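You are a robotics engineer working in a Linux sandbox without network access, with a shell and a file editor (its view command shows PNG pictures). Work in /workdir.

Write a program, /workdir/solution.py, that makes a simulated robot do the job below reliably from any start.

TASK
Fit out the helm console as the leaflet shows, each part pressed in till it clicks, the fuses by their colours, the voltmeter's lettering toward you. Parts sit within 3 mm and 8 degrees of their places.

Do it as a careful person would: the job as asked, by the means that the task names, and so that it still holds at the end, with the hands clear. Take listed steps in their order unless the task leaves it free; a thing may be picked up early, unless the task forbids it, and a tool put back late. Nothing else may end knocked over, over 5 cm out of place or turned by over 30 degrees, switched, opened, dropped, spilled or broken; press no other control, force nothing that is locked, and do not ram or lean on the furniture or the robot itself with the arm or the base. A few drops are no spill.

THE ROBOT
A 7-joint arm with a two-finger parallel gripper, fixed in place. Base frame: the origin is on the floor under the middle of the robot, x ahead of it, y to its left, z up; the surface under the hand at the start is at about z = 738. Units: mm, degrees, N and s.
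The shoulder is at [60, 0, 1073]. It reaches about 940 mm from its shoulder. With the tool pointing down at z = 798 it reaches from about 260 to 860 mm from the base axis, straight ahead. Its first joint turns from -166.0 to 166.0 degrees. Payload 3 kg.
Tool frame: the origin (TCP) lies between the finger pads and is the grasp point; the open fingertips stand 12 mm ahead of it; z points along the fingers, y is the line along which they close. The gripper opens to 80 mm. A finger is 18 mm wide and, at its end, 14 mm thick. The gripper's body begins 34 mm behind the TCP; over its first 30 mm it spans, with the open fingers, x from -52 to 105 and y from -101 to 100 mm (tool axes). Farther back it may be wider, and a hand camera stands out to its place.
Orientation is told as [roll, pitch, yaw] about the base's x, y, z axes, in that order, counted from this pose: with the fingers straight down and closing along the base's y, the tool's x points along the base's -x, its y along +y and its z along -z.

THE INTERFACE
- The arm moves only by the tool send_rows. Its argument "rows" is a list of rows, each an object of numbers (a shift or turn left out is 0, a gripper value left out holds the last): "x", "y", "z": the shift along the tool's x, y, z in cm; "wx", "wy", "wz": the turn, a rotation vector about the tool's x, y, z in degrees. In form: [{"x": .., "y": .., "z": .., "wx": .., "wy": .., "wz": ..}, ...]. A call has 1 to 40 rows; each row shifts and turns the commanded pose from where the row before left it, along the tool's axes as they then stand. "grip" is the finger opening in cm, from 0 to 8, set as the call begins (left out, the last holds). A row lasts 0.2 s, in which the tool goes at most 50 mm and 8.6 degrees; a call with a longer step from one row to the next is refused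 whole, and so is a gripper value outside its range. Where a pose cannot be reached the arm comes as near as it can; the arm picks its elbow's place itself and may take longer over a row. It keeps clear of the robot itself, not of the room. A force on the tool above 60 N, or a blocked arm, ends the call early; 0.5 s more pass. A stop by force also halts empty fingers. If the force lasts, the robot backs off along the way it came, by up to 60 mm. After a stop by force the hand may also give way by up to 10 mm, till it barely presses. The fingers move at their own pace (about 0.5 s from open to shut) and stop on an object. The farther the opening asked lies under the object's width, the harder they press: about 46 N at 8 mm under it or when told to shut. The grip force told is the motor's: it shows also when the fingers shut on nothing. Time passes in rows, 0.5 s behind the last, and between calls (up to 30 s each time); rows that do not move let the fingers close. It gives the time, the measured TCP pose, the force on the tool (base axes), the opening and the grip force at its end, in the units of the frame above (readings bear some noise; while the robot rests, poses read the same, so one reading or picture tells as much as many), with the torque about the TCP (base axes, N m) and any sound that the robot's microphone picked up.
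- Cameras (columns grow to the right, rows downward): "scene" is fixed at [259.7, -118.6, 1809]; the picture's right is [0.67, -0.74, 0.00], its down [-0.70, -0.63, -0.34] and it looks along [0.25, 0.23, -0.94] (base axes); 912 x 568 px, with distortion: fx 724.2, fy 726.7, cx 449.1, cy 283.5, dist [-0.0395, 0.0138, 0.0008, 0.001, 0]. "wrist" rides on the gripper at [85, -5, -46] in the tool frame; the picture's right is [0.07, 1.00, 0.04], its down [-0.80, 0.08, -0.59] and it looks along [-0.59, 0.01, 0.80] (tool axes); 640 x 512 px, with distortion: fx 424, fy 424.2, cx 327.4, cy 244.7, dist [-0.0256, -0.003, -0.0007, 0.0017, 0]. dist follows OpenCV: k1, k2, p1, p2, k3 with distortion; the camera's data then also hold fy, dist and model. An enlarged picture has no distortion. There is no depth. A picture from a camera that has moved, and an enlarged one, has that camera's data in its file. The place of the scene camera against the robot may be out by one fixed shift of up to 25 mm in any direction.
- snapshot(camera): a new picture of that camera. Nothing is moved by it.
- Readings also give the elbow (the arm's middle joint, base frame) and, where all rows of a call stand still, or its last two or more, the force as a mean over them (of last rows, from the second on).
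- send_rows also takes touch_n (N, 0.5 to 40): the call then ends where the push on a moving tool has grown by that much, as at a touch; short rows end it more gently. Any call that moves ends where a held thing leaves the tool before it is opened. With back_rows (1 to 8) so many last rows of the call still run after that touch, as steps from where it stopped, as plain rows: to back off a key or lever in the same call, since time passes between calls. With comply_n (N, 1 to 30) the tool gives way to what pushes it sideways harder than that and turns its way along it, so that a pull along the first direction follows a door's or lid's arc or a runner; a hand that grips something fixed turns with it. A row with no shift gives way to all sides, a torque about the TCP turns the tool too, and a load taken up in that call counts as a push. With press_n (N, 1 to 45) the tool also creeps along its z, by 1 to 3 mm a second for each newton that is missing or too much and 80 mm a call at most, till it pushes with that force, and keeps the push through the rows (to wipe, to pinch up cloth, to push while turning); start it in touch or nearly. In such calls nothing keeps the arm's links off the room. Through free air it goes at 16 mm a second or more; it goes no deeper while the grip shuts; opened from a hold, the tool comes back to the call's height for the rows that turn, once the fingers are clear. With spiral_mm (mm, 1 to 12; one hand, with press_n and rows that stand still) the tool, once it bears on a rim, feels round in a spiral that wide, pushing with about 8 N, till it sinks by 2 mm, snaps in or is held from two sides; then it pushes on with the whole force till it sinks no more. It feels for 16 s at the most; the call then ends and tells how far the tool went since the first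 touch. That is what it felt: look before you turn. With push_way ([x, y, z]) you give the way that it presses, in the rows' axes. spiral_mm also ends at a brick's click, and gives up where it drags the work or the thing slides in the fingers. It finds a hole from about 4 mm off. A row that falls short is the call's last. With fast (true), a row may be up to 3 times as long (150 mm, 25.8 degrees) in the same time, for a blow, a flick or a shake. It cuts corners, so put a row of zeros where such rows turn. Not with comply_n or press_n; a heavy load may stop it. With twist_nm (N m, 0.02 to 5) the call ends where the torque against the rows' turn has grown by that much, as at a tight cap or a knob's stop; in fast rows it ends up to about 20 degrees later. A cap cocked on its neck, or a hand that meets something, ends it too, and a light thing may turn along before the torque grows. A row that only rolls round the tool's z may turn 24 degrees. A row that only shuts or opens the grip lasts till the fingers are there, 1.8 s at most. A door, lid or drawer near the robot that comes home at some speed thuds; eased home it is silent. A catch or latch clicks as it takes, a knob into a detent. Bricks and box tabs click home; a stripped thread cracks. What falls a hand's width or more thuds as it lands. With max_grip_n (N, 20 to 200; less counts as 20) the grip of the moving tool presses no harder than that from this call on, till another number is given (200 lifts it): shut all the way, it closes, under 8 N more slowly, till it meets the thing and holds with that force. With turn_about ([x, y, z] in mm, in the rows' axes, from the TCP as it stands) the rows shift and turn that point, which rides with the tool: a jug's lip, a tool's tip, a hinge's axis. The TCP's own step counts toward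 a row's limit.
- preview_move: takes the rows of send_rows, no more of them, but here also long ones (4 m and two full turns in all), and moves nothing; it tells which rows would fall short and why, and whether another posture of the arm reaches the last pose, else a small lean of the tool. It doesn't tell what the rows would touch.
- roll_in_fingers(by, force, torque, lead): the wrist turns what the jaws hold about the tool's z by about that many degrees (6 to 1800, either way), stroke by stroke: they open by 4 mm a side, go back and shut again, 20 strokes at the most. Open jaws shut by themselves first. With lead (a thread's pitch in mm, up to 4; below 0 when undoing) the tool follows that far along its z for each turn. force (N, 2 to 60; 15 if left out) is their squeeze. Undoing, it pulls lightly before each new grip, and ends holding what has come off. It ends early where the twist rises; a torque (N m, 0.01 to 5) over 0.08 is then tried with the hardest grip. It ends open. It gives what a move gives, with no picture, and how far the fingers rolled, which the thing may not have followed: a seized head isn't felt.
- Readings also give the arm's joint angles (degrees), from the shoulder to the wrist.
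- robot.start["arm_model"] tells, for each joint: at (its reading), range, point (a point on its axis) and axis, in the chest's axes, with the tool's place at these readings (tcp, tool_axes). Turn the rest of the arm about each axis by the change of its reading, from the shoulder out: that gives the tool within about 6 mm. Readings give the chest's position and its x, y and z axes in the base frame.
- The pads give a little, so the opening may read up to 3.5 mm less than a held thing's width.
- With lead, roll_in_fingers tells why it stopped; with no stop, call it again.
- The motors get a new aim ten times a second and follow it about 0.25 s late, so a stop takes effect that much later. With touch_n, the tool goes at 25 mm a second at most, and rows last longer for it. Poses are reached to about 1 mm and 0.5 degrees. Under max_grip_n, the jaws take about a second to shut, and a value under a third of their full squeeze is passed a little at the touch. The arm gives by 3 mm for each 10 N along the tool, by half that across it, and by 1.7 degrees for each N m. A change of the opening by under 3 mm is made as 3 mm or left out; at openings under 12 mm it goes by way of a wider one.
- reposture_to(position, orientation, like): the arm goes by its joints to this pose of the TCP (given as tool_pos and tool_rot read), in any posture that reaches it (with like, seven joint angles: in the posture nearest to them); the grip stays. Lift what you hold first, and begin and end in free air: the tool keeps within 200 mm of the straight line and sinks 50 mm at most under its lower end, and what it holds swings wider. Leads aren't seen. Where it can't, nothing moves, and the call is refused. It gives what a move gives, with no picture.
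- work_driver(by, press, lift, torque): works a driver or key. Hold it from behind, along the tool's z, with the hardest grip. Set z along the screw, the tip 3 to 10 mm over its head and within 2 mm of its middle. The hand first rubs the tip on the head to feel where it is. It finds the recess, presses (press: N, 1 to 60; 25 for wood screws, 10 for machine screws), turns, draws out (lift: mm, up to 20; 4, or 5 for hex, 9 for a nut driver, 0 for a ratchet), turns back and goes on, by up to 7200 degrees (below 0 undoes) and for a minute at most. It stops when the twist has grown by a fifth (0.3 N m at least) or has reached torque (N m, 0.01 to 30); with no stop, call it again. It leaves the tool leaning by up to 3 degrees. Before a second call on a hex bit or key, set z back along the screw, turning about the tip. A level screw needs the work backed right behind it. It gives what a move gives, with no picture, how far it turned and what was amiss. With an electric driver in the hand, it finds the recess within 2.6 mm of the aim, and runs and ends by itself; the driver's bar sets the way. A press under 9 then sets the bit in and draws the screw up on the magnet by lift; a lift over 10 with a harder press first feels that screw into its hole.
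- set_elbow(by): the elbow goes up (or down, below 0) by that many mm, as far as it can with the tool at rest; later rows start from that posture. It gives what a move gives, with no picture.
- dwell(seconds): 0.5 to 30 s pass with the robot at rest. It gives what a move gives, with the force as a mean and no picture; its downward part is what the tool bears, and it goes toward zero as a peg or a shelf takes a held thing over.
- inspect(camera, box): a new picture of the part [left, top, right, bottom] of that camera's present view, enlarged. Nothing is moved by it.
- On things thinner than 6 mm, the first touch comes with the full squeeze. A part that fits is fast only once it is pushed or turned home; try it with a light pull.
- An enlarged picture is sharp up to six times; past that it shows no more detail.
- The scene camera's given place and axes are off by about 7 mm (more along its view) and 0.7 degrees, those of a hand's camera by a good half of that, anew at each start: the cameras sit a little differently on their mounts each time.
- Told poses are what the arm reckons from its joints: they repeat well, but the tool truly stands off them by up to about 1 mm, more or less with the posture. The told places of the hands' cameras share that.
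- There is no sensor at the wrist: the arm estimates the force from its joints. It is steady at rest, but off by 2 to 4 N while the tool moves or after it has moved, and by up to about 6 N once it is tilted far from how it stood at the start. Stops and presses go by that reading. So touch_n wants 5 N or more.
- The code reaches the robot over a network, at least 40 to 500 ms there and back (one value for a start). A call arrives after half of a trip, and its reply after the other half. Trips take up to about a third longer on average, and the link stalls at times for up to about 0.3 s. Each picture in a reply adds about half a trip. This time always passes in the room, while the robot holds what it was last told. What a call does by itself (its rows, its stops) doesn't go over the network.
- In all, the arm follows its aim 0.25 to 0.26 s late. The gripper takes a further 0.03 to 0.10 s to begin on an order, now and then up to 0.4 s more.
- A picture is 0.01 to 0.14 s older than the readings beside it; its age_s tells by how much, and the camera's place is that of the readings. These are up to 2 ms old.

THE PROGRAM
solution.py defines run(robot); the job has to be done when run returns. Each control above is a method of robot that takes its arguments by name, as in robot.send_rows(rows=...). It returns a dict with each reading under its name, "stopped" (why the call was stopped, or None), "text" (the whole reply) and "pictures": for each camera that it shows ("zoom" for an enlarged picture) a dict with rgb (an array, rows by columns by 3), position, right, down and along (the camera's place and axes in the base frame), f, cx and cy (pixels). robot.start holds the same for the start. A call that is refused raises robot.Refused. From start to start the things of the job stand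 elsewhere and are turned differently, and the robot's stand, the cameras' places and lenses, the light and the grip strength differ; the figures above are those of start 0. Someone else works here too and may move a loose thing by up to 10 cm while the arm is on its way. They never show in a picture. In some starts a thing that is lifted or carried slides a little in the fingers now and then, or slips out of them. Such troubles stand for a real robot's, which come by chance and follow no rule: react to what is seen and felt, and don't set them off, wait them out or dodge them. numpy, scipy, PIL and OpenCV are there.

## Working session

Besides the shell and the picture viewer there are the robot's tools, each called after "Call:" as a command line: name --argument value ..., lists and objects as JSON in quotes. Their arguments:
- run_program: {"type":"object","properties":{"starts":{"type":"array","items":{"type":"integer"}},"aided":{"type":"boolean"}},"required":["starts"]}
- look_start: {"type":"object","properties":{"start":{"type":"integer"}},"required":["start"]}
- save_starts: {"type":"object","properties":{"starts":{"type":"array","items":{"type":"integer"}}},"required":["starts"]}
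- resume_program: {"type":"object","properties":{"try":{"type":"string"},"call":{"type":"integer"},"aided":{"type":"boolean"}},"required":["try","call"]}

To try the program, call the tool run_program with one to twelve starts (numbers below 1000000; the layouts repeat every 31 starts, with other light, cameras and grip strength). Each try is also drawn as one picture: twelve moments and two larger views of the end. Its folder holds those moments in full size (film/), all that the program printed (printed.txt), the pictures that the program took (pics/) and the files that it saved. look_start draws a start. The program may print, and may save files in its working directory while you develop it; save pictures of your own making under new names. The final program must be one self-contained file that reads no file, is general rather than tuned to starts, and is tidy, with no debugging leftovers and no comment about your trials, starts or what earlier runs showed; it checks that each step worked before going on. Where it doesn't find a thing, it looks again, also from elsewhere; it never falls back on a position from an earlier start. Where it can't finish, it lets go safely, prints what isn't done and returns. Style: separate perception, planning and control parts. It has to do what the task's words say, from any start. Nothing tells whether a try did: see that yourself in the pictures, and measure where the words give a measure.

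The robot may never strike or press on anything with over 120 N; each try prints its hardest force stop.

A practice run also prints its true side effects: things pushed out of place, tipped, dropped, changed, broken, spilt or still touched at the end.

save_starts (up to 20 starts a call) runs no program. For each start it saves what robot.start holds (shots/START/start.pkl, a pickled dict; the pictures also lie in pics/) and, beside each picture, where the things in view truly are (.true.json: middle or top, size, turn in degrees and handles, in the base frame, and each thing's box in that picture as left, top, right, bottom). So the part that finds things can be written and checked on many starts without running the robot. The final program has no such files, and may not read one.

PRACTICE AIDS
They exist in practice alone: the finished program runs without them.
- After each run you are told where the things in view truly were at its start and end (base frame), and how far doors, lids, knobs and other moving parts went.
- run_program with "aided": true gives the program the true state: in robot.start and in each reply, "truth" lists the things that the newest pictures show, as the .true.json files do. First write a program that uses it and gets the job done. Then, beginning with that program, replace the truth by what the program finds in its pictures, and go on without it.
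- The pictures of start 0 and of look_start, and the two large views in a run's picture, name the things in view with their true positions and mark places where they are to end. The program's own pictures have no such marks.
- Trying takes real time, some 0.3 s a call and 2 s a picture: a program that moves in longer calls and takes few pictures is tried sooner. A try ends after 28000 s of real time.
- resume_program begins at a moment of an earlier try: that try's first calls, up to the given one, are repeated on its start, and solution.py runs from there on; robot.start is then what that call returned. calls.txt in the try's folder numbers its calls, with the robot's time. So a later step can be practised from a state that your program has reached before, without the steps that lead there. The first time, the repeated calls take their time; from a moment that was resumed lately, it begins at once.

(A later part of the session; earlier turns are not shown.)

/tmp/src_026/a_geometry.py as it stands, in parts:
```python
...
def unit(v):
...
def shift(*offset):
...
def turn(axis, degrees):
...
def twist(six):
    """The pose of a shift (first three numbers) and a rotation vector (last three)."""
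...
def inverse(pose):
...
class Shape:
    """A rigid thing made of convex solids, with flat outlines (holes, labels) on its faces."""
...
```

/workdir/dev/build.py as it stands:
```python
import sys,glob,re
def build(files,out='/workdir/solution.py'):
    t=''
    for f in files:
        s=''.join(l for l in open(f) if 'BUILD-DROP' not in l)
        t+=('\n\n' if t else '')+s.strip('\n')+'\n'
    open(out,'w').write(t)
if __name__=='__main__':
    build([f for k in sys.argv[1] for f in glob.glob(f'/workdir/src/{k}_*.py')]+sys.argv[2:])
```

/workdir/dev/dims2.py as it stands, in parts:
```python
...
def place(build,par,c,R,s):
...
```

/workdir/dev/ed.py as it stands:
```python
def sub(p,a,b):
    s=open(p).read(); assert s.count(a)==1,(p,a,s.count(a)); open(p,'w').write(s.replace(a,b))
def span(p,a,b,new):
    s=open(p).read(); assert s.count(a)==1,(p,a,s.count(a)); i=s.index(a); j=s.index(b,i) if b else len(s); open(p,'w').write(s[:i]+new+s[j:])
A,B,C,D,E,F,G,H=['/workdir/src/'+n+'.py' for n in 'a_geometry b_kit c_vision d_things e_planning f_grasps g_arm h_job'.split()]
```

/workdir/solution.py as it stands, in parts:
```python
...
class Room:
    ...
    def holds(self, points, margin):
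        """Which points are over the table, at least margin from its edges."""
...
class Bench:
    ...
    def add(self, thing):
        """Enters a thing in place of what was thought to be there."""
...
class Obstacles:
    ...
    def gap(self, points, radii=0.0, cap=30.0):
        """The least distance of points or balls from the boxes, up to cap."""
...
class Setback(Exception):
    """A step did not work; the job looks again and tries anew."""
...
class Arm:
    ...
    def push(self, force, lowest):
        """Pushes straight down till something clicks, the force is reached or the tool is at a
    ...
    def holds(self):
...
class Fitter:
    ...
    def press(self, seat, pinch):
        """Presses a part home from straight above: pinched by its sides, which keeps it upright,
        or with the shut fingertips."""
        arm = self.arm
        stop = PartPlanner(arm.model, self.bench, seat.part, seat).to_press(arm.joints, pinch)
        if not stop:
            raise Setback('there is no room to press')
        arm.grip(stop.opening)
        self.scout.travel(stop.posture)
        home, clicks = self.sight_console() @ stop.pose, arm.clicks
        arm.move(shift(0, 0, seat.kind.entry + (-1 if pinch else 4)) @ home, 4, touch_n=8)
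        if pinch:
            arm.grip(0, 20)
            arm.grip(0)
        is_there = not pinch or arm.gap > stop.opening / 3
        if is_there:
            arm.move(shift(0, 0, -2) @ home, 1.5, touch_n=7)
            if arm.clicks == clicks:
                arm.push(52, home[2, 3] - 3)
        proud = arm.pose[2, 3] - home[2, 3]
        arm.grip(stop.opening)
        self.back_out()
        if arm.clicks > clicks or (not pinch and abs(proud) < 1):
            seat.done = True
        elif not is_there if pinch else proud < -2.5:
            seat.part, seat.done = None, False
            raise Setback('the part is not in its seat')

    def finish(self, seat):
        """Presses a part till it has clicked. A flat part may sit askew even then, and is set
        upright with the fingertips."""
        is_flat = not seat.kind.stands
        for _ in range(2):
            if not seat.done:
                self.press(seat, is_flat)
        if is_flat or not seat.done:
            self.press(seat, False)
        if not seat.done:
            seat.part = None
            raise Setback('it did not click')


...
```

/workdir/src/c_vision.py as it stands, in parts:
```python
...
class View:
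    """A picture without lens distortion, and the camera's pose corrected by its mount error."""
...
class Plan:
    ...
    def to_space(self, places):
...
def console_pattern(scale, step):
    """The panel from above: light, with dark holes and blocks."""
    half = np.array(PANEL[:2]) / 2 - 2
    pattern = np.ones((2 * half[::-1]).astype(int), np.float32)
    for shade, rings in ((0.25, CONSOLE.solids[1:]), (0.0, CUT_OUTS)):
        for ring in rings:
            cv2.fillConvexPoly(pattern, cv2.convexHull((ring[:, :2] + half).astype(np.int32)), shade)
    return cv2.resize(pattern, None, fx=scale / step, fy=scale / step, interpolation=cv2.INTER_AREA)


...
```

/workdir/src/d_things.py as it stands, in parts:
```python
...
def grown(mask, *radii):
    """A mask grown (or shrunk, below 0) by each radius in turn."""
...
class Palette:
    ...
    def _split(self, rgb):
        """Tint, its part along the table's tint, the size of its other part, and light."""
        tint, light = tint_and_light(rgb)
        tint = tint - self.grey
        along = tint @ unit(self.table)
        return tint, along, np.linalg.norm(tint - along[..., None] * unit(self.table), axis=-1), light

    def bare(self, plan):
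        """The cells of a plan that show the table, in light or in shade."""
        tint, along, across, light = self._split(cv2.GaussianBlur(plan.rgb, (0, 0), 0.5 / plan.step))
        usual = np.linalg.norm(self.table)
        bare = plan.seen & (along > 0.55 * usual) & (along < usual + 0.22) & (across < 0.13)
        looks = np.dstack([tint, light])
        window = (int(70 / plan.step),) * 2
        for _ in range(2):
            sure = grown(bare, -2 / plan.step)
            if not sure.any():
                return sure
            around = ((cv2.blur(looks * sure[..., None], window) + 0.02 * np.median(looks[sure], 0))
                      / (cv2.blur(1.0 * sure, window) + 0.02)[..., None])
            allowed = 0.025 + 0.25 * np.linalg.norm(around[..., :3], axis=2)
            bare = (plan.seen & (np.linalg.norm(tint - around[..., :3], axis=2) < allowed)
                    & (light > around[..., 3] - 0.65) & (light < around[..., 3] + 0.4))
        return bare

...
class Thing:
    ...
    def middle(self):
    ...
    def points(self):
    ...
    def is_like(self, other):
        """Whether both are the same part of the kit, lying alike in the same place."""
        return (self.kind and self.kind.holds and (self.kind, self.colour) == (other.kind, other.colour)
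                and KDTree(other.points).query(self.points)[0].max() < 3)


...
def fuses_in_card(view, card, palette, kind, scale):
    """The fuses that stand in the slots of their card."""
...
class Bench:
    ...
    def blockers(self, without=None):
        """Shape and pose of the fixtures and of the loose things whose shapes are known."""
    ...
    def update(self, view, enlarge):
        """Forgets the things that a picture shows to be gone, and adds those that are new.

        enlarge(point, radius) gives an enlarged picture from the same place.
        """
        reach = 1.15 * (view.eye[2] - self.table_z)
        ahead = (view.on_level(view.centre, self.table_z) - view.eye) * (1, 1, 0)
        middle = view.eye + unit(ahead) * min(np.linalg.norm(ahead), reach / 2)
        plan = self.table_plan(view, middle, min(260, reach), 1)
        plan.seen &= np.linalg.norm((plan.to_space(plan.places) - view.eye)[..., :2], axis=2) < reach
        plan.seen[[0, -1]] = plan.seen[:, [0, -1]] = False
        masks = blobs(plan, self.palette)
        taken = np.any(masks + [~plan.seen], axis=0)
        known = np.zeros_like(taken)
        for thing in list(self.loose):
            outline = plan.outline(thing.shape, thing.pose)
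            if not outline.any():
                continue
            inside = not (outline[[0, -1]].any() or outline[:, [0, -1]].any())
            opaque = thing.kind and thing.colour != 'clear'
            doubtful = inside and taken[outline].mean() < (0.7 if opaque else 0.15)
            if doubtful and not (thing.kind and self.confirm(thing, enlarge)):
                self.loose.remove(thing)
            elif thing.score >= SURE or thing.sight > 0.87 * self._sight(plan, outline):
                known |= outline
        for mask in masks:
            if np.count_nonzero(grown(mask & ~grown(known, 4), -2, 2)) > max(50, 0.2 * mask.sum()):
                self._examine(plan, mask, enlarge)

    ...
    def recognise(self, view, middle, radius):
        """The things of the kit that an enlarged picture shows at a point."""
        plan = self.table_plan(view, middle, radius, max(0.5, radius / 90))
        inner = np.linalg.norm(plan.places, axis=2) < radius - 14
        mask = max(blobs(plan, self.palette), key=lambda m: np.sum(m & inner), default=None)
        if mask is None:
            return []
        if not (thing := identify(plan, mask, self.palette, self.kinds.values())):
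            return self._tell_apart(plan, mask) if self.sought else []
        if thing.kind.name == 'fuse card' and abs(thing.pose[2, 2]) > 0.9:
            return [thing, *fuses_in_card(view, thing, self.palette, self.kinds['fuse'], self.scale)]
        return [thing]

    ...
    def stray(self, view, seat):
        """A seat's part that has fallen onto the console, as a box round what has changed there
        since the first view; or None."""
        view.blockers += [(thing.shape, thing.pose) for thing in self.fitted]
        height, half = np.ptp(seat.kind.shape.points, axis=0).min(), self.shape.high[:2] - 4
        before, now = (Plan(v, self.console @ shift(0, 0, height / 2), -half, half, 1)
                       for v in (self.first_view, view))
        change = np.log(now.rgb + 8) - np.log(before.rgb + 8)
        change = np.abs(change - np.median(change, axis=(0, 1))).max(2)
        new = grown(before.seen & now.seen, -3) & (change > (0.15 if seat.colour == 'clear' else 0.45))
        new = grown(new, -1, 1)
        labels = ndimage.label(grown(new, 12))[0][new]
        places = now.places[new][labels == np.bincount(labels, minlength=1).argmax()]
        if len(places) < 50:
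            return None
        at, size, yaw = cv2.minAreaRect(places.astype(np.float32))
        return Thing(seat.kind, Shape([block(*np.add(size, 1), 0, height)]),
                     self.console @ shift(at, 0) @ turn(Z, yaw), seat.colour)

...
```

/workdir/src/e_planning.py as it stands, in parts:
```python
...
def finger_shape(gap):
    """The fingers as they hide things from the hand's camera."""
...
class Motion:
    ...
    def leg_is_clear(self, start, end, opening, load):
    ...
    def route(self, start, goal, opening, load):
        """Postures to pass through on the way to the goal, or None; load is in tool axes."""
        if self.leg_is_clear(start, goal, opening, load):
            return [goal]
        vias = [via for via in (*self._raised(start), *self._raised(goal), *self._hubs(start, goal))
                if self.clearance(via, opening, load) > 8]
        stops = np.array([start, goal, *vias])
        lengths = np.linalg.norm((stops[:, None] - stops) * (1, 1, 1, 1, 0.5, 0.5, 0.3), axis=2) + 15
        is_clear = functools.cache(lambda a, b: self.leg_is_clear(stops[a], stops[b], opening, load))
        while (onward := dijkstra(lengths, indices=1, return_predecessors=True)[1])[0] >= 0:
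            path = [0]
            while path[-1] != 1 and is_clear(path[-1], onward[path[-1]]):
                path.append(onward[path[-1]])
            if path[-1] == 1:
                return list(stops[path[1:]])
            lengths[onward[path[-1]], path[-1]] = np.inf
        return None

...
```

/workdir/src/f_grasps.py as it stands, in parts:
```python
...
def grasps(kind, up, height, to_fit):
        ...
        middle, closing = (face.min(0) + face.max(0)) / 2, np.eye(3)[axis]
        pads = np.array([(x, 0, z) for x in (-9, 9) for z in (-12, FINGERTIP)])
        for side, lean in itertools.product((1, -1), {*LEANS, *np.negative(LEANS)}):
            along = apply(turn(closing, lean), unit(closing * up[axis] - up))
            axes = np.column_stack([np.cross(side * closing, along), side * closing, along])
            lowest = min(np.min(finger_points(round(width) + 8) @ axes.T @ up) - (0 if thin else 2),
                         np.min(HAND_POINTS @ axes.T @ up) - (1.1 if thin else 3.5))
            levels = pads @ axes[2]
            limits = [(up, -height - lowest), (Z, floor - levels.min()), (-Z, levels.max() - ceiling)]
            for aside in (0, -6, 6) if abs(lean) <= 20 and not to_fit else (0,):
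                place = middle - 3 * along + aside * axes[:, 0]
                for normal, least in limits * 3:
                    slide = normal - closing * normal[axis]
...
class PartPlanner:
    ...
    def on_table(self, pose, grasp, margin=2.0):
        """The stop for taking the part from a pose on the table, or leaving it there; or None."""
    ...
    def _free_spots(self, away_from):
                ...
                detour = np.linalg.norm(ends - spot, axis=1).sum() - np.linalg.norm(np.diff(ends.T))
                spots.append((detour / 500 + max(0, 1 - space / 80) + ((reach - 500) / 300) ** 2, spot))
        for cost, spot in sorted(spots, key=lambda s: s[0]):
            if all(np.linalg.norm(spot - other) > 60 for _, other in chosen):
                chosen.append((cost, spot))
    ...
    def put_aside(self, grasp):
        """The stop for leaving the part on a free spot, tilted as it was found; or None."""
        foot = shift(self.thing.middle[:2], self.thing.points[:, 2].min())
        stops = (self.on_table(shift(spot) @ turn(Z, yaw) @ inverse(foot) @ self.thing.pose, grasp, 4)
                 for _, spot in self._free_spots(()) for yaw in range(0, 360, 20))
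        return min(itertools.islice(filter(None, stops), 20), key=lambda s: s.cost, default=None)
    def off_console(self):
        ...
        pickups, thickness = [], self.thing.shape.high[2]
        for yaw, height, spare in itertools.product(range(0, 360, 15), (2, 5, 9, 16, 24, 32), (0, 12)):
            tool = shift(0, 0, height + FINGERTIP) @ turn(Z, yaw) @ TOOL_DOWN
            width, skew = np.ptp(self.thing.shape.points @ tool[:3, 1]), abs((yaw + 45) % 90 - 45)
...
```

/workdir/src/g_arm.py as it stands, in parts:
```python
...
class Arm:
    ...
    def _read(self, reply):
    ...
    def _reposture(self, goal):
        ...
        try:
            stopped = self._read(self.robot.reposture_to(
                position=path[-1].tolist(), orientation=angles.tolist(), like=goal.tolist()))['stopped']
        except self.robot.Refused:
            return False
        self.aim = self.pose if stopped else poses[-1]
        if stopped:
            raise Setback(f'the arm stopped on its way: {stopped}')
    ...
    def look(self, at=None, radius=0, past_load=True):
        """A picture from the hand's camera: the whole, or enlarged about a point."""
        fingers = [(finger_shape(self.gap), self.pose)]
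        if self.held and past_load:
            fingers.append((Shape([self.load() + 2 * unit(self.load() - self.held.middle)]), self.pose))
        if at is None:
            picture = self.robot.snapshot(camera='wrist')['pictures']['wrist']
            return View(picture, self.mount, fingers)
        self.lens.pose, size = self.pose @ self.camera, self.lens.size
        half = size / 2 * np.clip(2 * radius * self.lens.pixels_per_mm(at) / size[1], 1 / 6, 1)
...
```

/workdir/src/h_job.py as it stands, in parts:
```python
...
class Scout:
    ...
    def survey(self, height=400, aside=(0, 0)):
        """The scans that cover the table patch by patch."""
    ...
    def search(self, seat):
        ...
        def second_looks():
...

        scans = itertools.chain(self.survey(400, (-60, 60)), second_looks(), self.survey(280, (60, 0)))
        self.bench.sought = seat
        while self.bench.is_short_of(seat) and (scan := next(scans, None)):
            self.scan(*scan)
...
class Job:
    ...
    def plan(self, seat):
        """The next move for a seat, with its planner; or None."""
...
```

```bash
cd /workdir; sed -n 246,262p runs/037_start188/log.txt | cut -c1-150; cd dev; python3 - <<'EOF'
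from ed import *
span(H,'''        """Presses a part till it has clicked. A flat''','''        if not seat.done:
            seat.part = None
            raise Setback('it did not click')''','''        """Presses a part till it has clicked. A bladed part may sit proud or askew even then, and
        is set flush with the fingertips."""
        for _ in range(2):
            if not seat.done:
                self.press(seat, not seat.kind.stands)
        if seat.kind.bladed or not seat.done:
            self.press(seat, False)
''')
sub(H,"arm.push(52, home[2, 3] - 3)","arm.push(40 if seat.done else 52, home[2, 3] - 3)")
EOF
cd ..; python3 dev/build.py abcdefgh; awk 'length>100' solution.py | wc -l; awk 'length>100 {print FILENAME": "FNR": "length}' src/*.py
```

```text
[225] BEGIN press
[225] HOME [432.1 510.9 827.7] red fuse press
[226]     send {'grip': 0.0} [454.4 493.  882. ] F [-1.3 -0.8  0.5] gap 0.0  
[227]     repo  [432.5 510.6 887.4] F [-0.7 -1.4  1.5] gap 0.0  
[228] CONSOLE [ 0.3 -0.2  0.2]
[229]     send {'touch_n': 8} [432.1 511.5 838.2] F [ 0.3  1.  -0.3] gap 0.0  
[230]     send {'touch_n': 7} [432.5 511.1 828.7] F [ 1.7 -0.6  5.7] gap 0.0  
[231]     send  [432.5 510.8 828.6] F [ 2.8 -0.1 11.8] gap 0.0  
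[232]     send  [432.6 510.8 828.5] F [ 1.3 -1.6 18. ] gap 0.0  
[233]     send  [432.5 510.8 828.4] F [ 0.  -1.8 25.6] gap 0.0  
[234]     send  [432.6 510.6 828.2] F [ 0.9 -4.1 33.3] gap 0.0  
[235]     send  [432.7 510.5 828.1] F [ 2.9 -3.2 41.1] gap 0.0  
[236]     send  [432.7 510.5 828.1] F [ 1.  -4.9 50.7] gap 0.0  
[237]     send  [433.5 511.4 828.3] F [-0.8  0.9  2.4] gap 0.0 stopped in row 7: the force on the tool passed its limit at 60 N (the readings are from
[238]     send  [433.6 511.4 828.3] F [-0.8  1.6  9.3] gap 0.0  
[239]     send {'grip': 0.0} [433.6 511.4 828.3] F [-1.   1.6  9.3] gap 0.0  
[240]     send  [432.4 510.3 889.2] F [ 0.4 -0.5  2.1] gap 0.0  
21
src/c_vision.py: 194: 101
src/d_things.py: 42: 102
src/d_things.py: 46: 101
src/d_things.py: 188: 104
src/d_things.py: 363: 101
src/d_things.py: 426: 101
src/d_things.py: 444: 103
src/e_planning.py: 282: 101
src/e_planning.py: 283: 101
src/f_grasps.py: 104: 102
src/f_grasps.py: 252: 104
src/f_grasps.py: 278: 101
src/f_grasps.py: 288: 102
src/f_grasps.py: 295: 103
src/f_grasps.py: 312: 102
src/f_grasps.py: 333: 102
src/f_grasps.py: 334: 101
src/f_grasps.py: 343: 102
src/g_arm.py: 120: 104
src/g_arm.py: 137: 104
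src/h_job.py: 114: 103
```

```bash
cd /workdir/dev; python3 - <<'EOF'
from ed import *
sub(C,"""            cv2.fillConvexPoly(pattern, cv2.convexHull((ring[:, :2] + half).astype(np.int32)), shade)
""","""            corners = (ring[:, :2] + half).astype(np.int32)
            cv2.fillConvexPoly(pattern, cv2.convexHull(corners), shade)
""")
sub(C,"""        pose = shift(middle) @ twist(np.hstack([axes @ step[:3], axes @ step[3:]])) \\
            @ shift(-middle) @ pose
""","""        change = twist(np.hstack([axes @ step[:3], axes @ step[3:]]))
        pose = shift(middle) @ change @ shift(-middle) @ pose
""")
sub(D,"""        return tint, along, np.linalg.norm(tint - along[..., None] * unit(self.table), axis=-1), light
""","""        across = np.linalg.norm(tint - along[..., None] * unit(self.table), axis=-1)
        return tint, along, across, light
""")
sub(D,"""        tint, along, across, light = self._split(cv2.GaussianBlur(plan.rgb, (0, 0), 0.5 / plan.step))
""","""        rgb = cv2.GaussianBlur(plan.rgb, (0, 0), 0.5 / plan.step)
        tint, along, across, light = self._split(rgb)
""")
sub(D,"""        return (self.kind and self.kind.holds and (self.kind, self.colour) == (other.kind, other.colour)
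""","""        return (self.kind and self.kind.holds
                and (self.kind, self.colour) == (other.kind, other.colour)
""")
sub(D,"""        plan.seen &= np.linalg.norm((plan.to_space(plan.places) - view.eye)[..., :2], axis=2) < reach
""","""        from_eye = plan.to_space(plan.places) - view.eye
        plan.seen &= np.linalg.norm(from_eye[..., :2], axis=2) < reach
""")
sub(D,"""            return [thing, *fuses_in_card(view, thing, self.palette, self.kinds['fuse'], self.scale)]
""","""            fuses = fuses_in_card(view, thing, self.palette, self.kinds['fuse'], self.scale)
            return [thing, *fuses]
""")
sub(D,"""        new = grown(before.seen & now.seen, -3) & (change > (0.15 if seat.colour == 'clear' else 0.45))
        new = grown(new, -1, 1)
""","""        new = change > (0.15 if seat.colour == 'clear' else 0.45)
        new = grown(new & grown(before.seen & now.seen, -3), -1, 1)
""")
sub(E,"""        lengths = np.linalg.norm((stops[:, None] - stops) * (1, 1, 1, 1, 0.5, 0.5, 0.3), axis=2) + 15
        is_clear = functools.cache(lambda a, b: self.leg_is_clear(stops[a], stops[b], opening, load))
""","""        turns = (stops[:, None] - stops) * (1, 1, 1, 1, 0.5, 0.5, 0.3)
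        lengths = np.linalg.norm(turns, axis=2) + 15

        @functools.cache
        def is_clear(a, b):
            return self.leg_is_clear(stops[a], stops[b], opening, load)

""")
sub(F,"""            limits = [(up, -height - lowest), (Z, floor - levels.min()), (-Z, levels.max() - ceiling)]
""","""            limits = [(up, -height - lowest), (Z, floor - levels.min()),
                      (-Z, levels.max() - ceiling)]
""")
sub(F,"""                spots.append((detour / 500 + max(0, 1 - space / 80) + ((reach - 500) / 300) ** 2, spot))
""","""                cost = detour / 500 + max(0, 1 - space / 80) + ((reach - 500) / 300) ** 2
                spots.append((cost, spot))
""")
sub(F,"""        foot = shift(self.thing.middle[:2], self.thing.points[:, 2].min())
        stops = (self.on_table(shift(spot) @ turn(Z, yaw) @ inverse(foot) @ self.thing.pose, grasp, 4)
""","""        lying = shift(-self.thing.middle[:2], -self.thing.points[:, 2].min()) @ self.thing.pose
        stops = (self.on_table(shift(spot) @ turn(Z, yaw) @ lying, grasp, margin=4)
""")
sub(F,"""        for yaw, height, spare in itertools.product(range(0, 360, 15), (2, 5, 9, 16, 24, 32), (0, 12)):
""","""        heights = (2, 5, 9, 16, 24, 32)
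        for yaw, height, spare in itertools.product(range(0, 360, 15), heights, (0, 12)):
""")
sub(G,"""        try:
            stopped = self._read(self.robot.reposture_to(
                position=path[-1].tolist(), orientation=angles.tolist(), like=goal.tolist()))['stopped']
        except self.robot.Refused:
            return False
""","""        try:
            reply = self.robot.reposture_to(position=path[-1].tolist(), orientation=angles.tolist(),
                                            like=goal.tolist())
        except self.robot.Refused:
            return False
        stopped = self._read(reply)['stopped']
""")
sub(G,"""        fingers = [(finger_shape(self.gap), self.pose)]
        if self.held and past_load:
            fingers.append((Shape([self.load() + 2 * unit(self.load() - self.held.middle)]), self.pose))
        if at is None:
            picture = self.robot.snapshot(camera='wrist')['pictures']['wrist']
            return View(picture, self.mount, fingers)
""","""        blockers = [(finger_shape(self.gap), self.pose)]
        if self.held and past_load:
            load = self.load()
            blockers.append((Shape([load + 2 * unit(load - self.held.middle)]), self.pose))
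        if at is None:
            picture = self.robot.snapshot(camera='wrist')['pictures']['wrist']
            return View(picture, self.mount, blockers)
""")
sub(G,"return View(picture, self.mount, fingers)","return View(picture, self.mount, blockers)")
sub(H,"""        scans = itertools.chain(self.survey(400, (-60, 60)), second_looks(), self.survey(280, (60, 0)))
""","""        scans = itertools.chain(self.survey(400, (-60, 60)), second_looks(),
                                self.survey(280, (60, 0)))
""")
EOF
cd ..; awk 'length>100 {print FILENAME": "FNR": "$0}' src/*.py
```

```text
src/f_grasps.py: 280:                     cost += place.cost + min((toll - ways_on[0][0] + stop.cost for toll, g in ways_on
src/f_grasps.py: 315:         manners = itertools.product((0, 15, -15, 30, -30, 45, -45), (0, 15, -15, 30, -30), (0, 5, -5))
src/f_grasps.py: 336:         ways = [length * way for way in ways if self.bench.room.holds(points + length * way, 15).all()
src/f_grasps.py: 337:                 and all(self.obstacles.gap(points + k * way) > needed for k in range(length, 0, -5))]
src/f_grasps.py: 346:                 cost, pose, taking = length / 60 + touches[0][0], shift(way) @ self.thing.pose, np.inf
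```

```bash
cd /workdir/dev; python3 - <<'EOF'
from ed import *
sub(F,"""                    cost += place.cost + min((toll - ways_on[0][0] + stop.cost for toll, g in ways_on
                                              if (stop := self.on_table(pose, g, margin=4))),
                                             default=np.inf)
""","""                    onward = [toll + stop.cost for toll, next_grasp in ways_on
                              if (stop := self.on_table(pose, next_grasp, margin=4))]
                    cost += place.cost + min(onward, default=np.inf) - ways_on[0][0]
""")
sub(F,"""        manners = itertools.product((0, 15, -15, 30, -30, 45, -45), (0, 15, -15, 30, -30), (0, 5, -5))
""","""        leans = (0, 15, -15, 30, -30, 45, -45)
        manners = itertools.product(leans, leans[:5], (0, 5, -5))
""")
sub(F,"""        ways = [length * way for way in ways if self.bench.room.holds(points + length * way, 15).all()
                and all(self.obstacles.gap(points + k * way) > needed for k in range(length, 0, -5))]
""","""        ways = [way for way in ways if self.bench.room.holds(points + length * way, 15).all()]
        ways = [length * way for way in ways
                if all(self.obstacles.gap(points + k * way) > needed for k in range(length, 0, -5))]
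""")
sub(F,"""                cost, pose, taking = length / 60 + touches[0][0], shift(way) @ self.thing.pose, np.inf
""","""                pose = shift(way) @ self.thing.pose
                cost, taking = length / 60 + touches[0][0], np.inf
""")
EOF
cd ..; awk 'length>100 {print FILENAME": "FNR": "$0}' src/*.py; python3 dev/build.py abcdefgh; python3 - <<'EOF'
import ast,re,collections
s=open('/workdir/solution.py').read(); t=ast.parse(s)
names=collections.Counter(re.findall(r'[A-Za-z_]\w*',s))
defs=set()
for n in ast.walk(t):
    if isinstance(n,(ast.FunctionDef,ast.ClassDef)): defs.add(n.name)
    if isinstance(n,ast.Name) and isinstance(n.ctx,ast.Store): defs.add(n.id)
    if isinstance(n,ast.Attribute) and isinstance(n.ctx,ast.Store): defs.add(n.attr)
    if isinstance(n,ast.alias): defs.add((n.asname or n.name))
print([d for d in defs if names[d]<2])
# unused locals / args
for f in ast.walk(t):
    if isinstance(f,ast.FunctionDef):
        st={n.id for n in ast.walk(f) if isinstance(n,ast.Name) and isinstance(n.ctx,ast.Store)}|{a.arg for a in f.args.args}
        ld={n.id for n in ast.walk(f) if isinstance(n,ast.Name) and isinstance(n.ctx,ast.Load)}
        u=st-ld-{'_','self'}
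        if u: print(f.name,u)
loads={n.attr for n in ast.walk(t) if isinstance(n,ast.Attribute) and isinstance(n.ctx,ast.Load)}
print({n.attr for n in ast.walk(t) if isinstance(n,ast.Attribute) and isinstance(n.ctx,ast.Store)}-loads)
EOF
cp -r src /tmp/src_038; python3 dev/build.py abcdefgh dev/trace.py
```

```text
['run', '__str__']
line_up {'arm'}
{'reply'}
```

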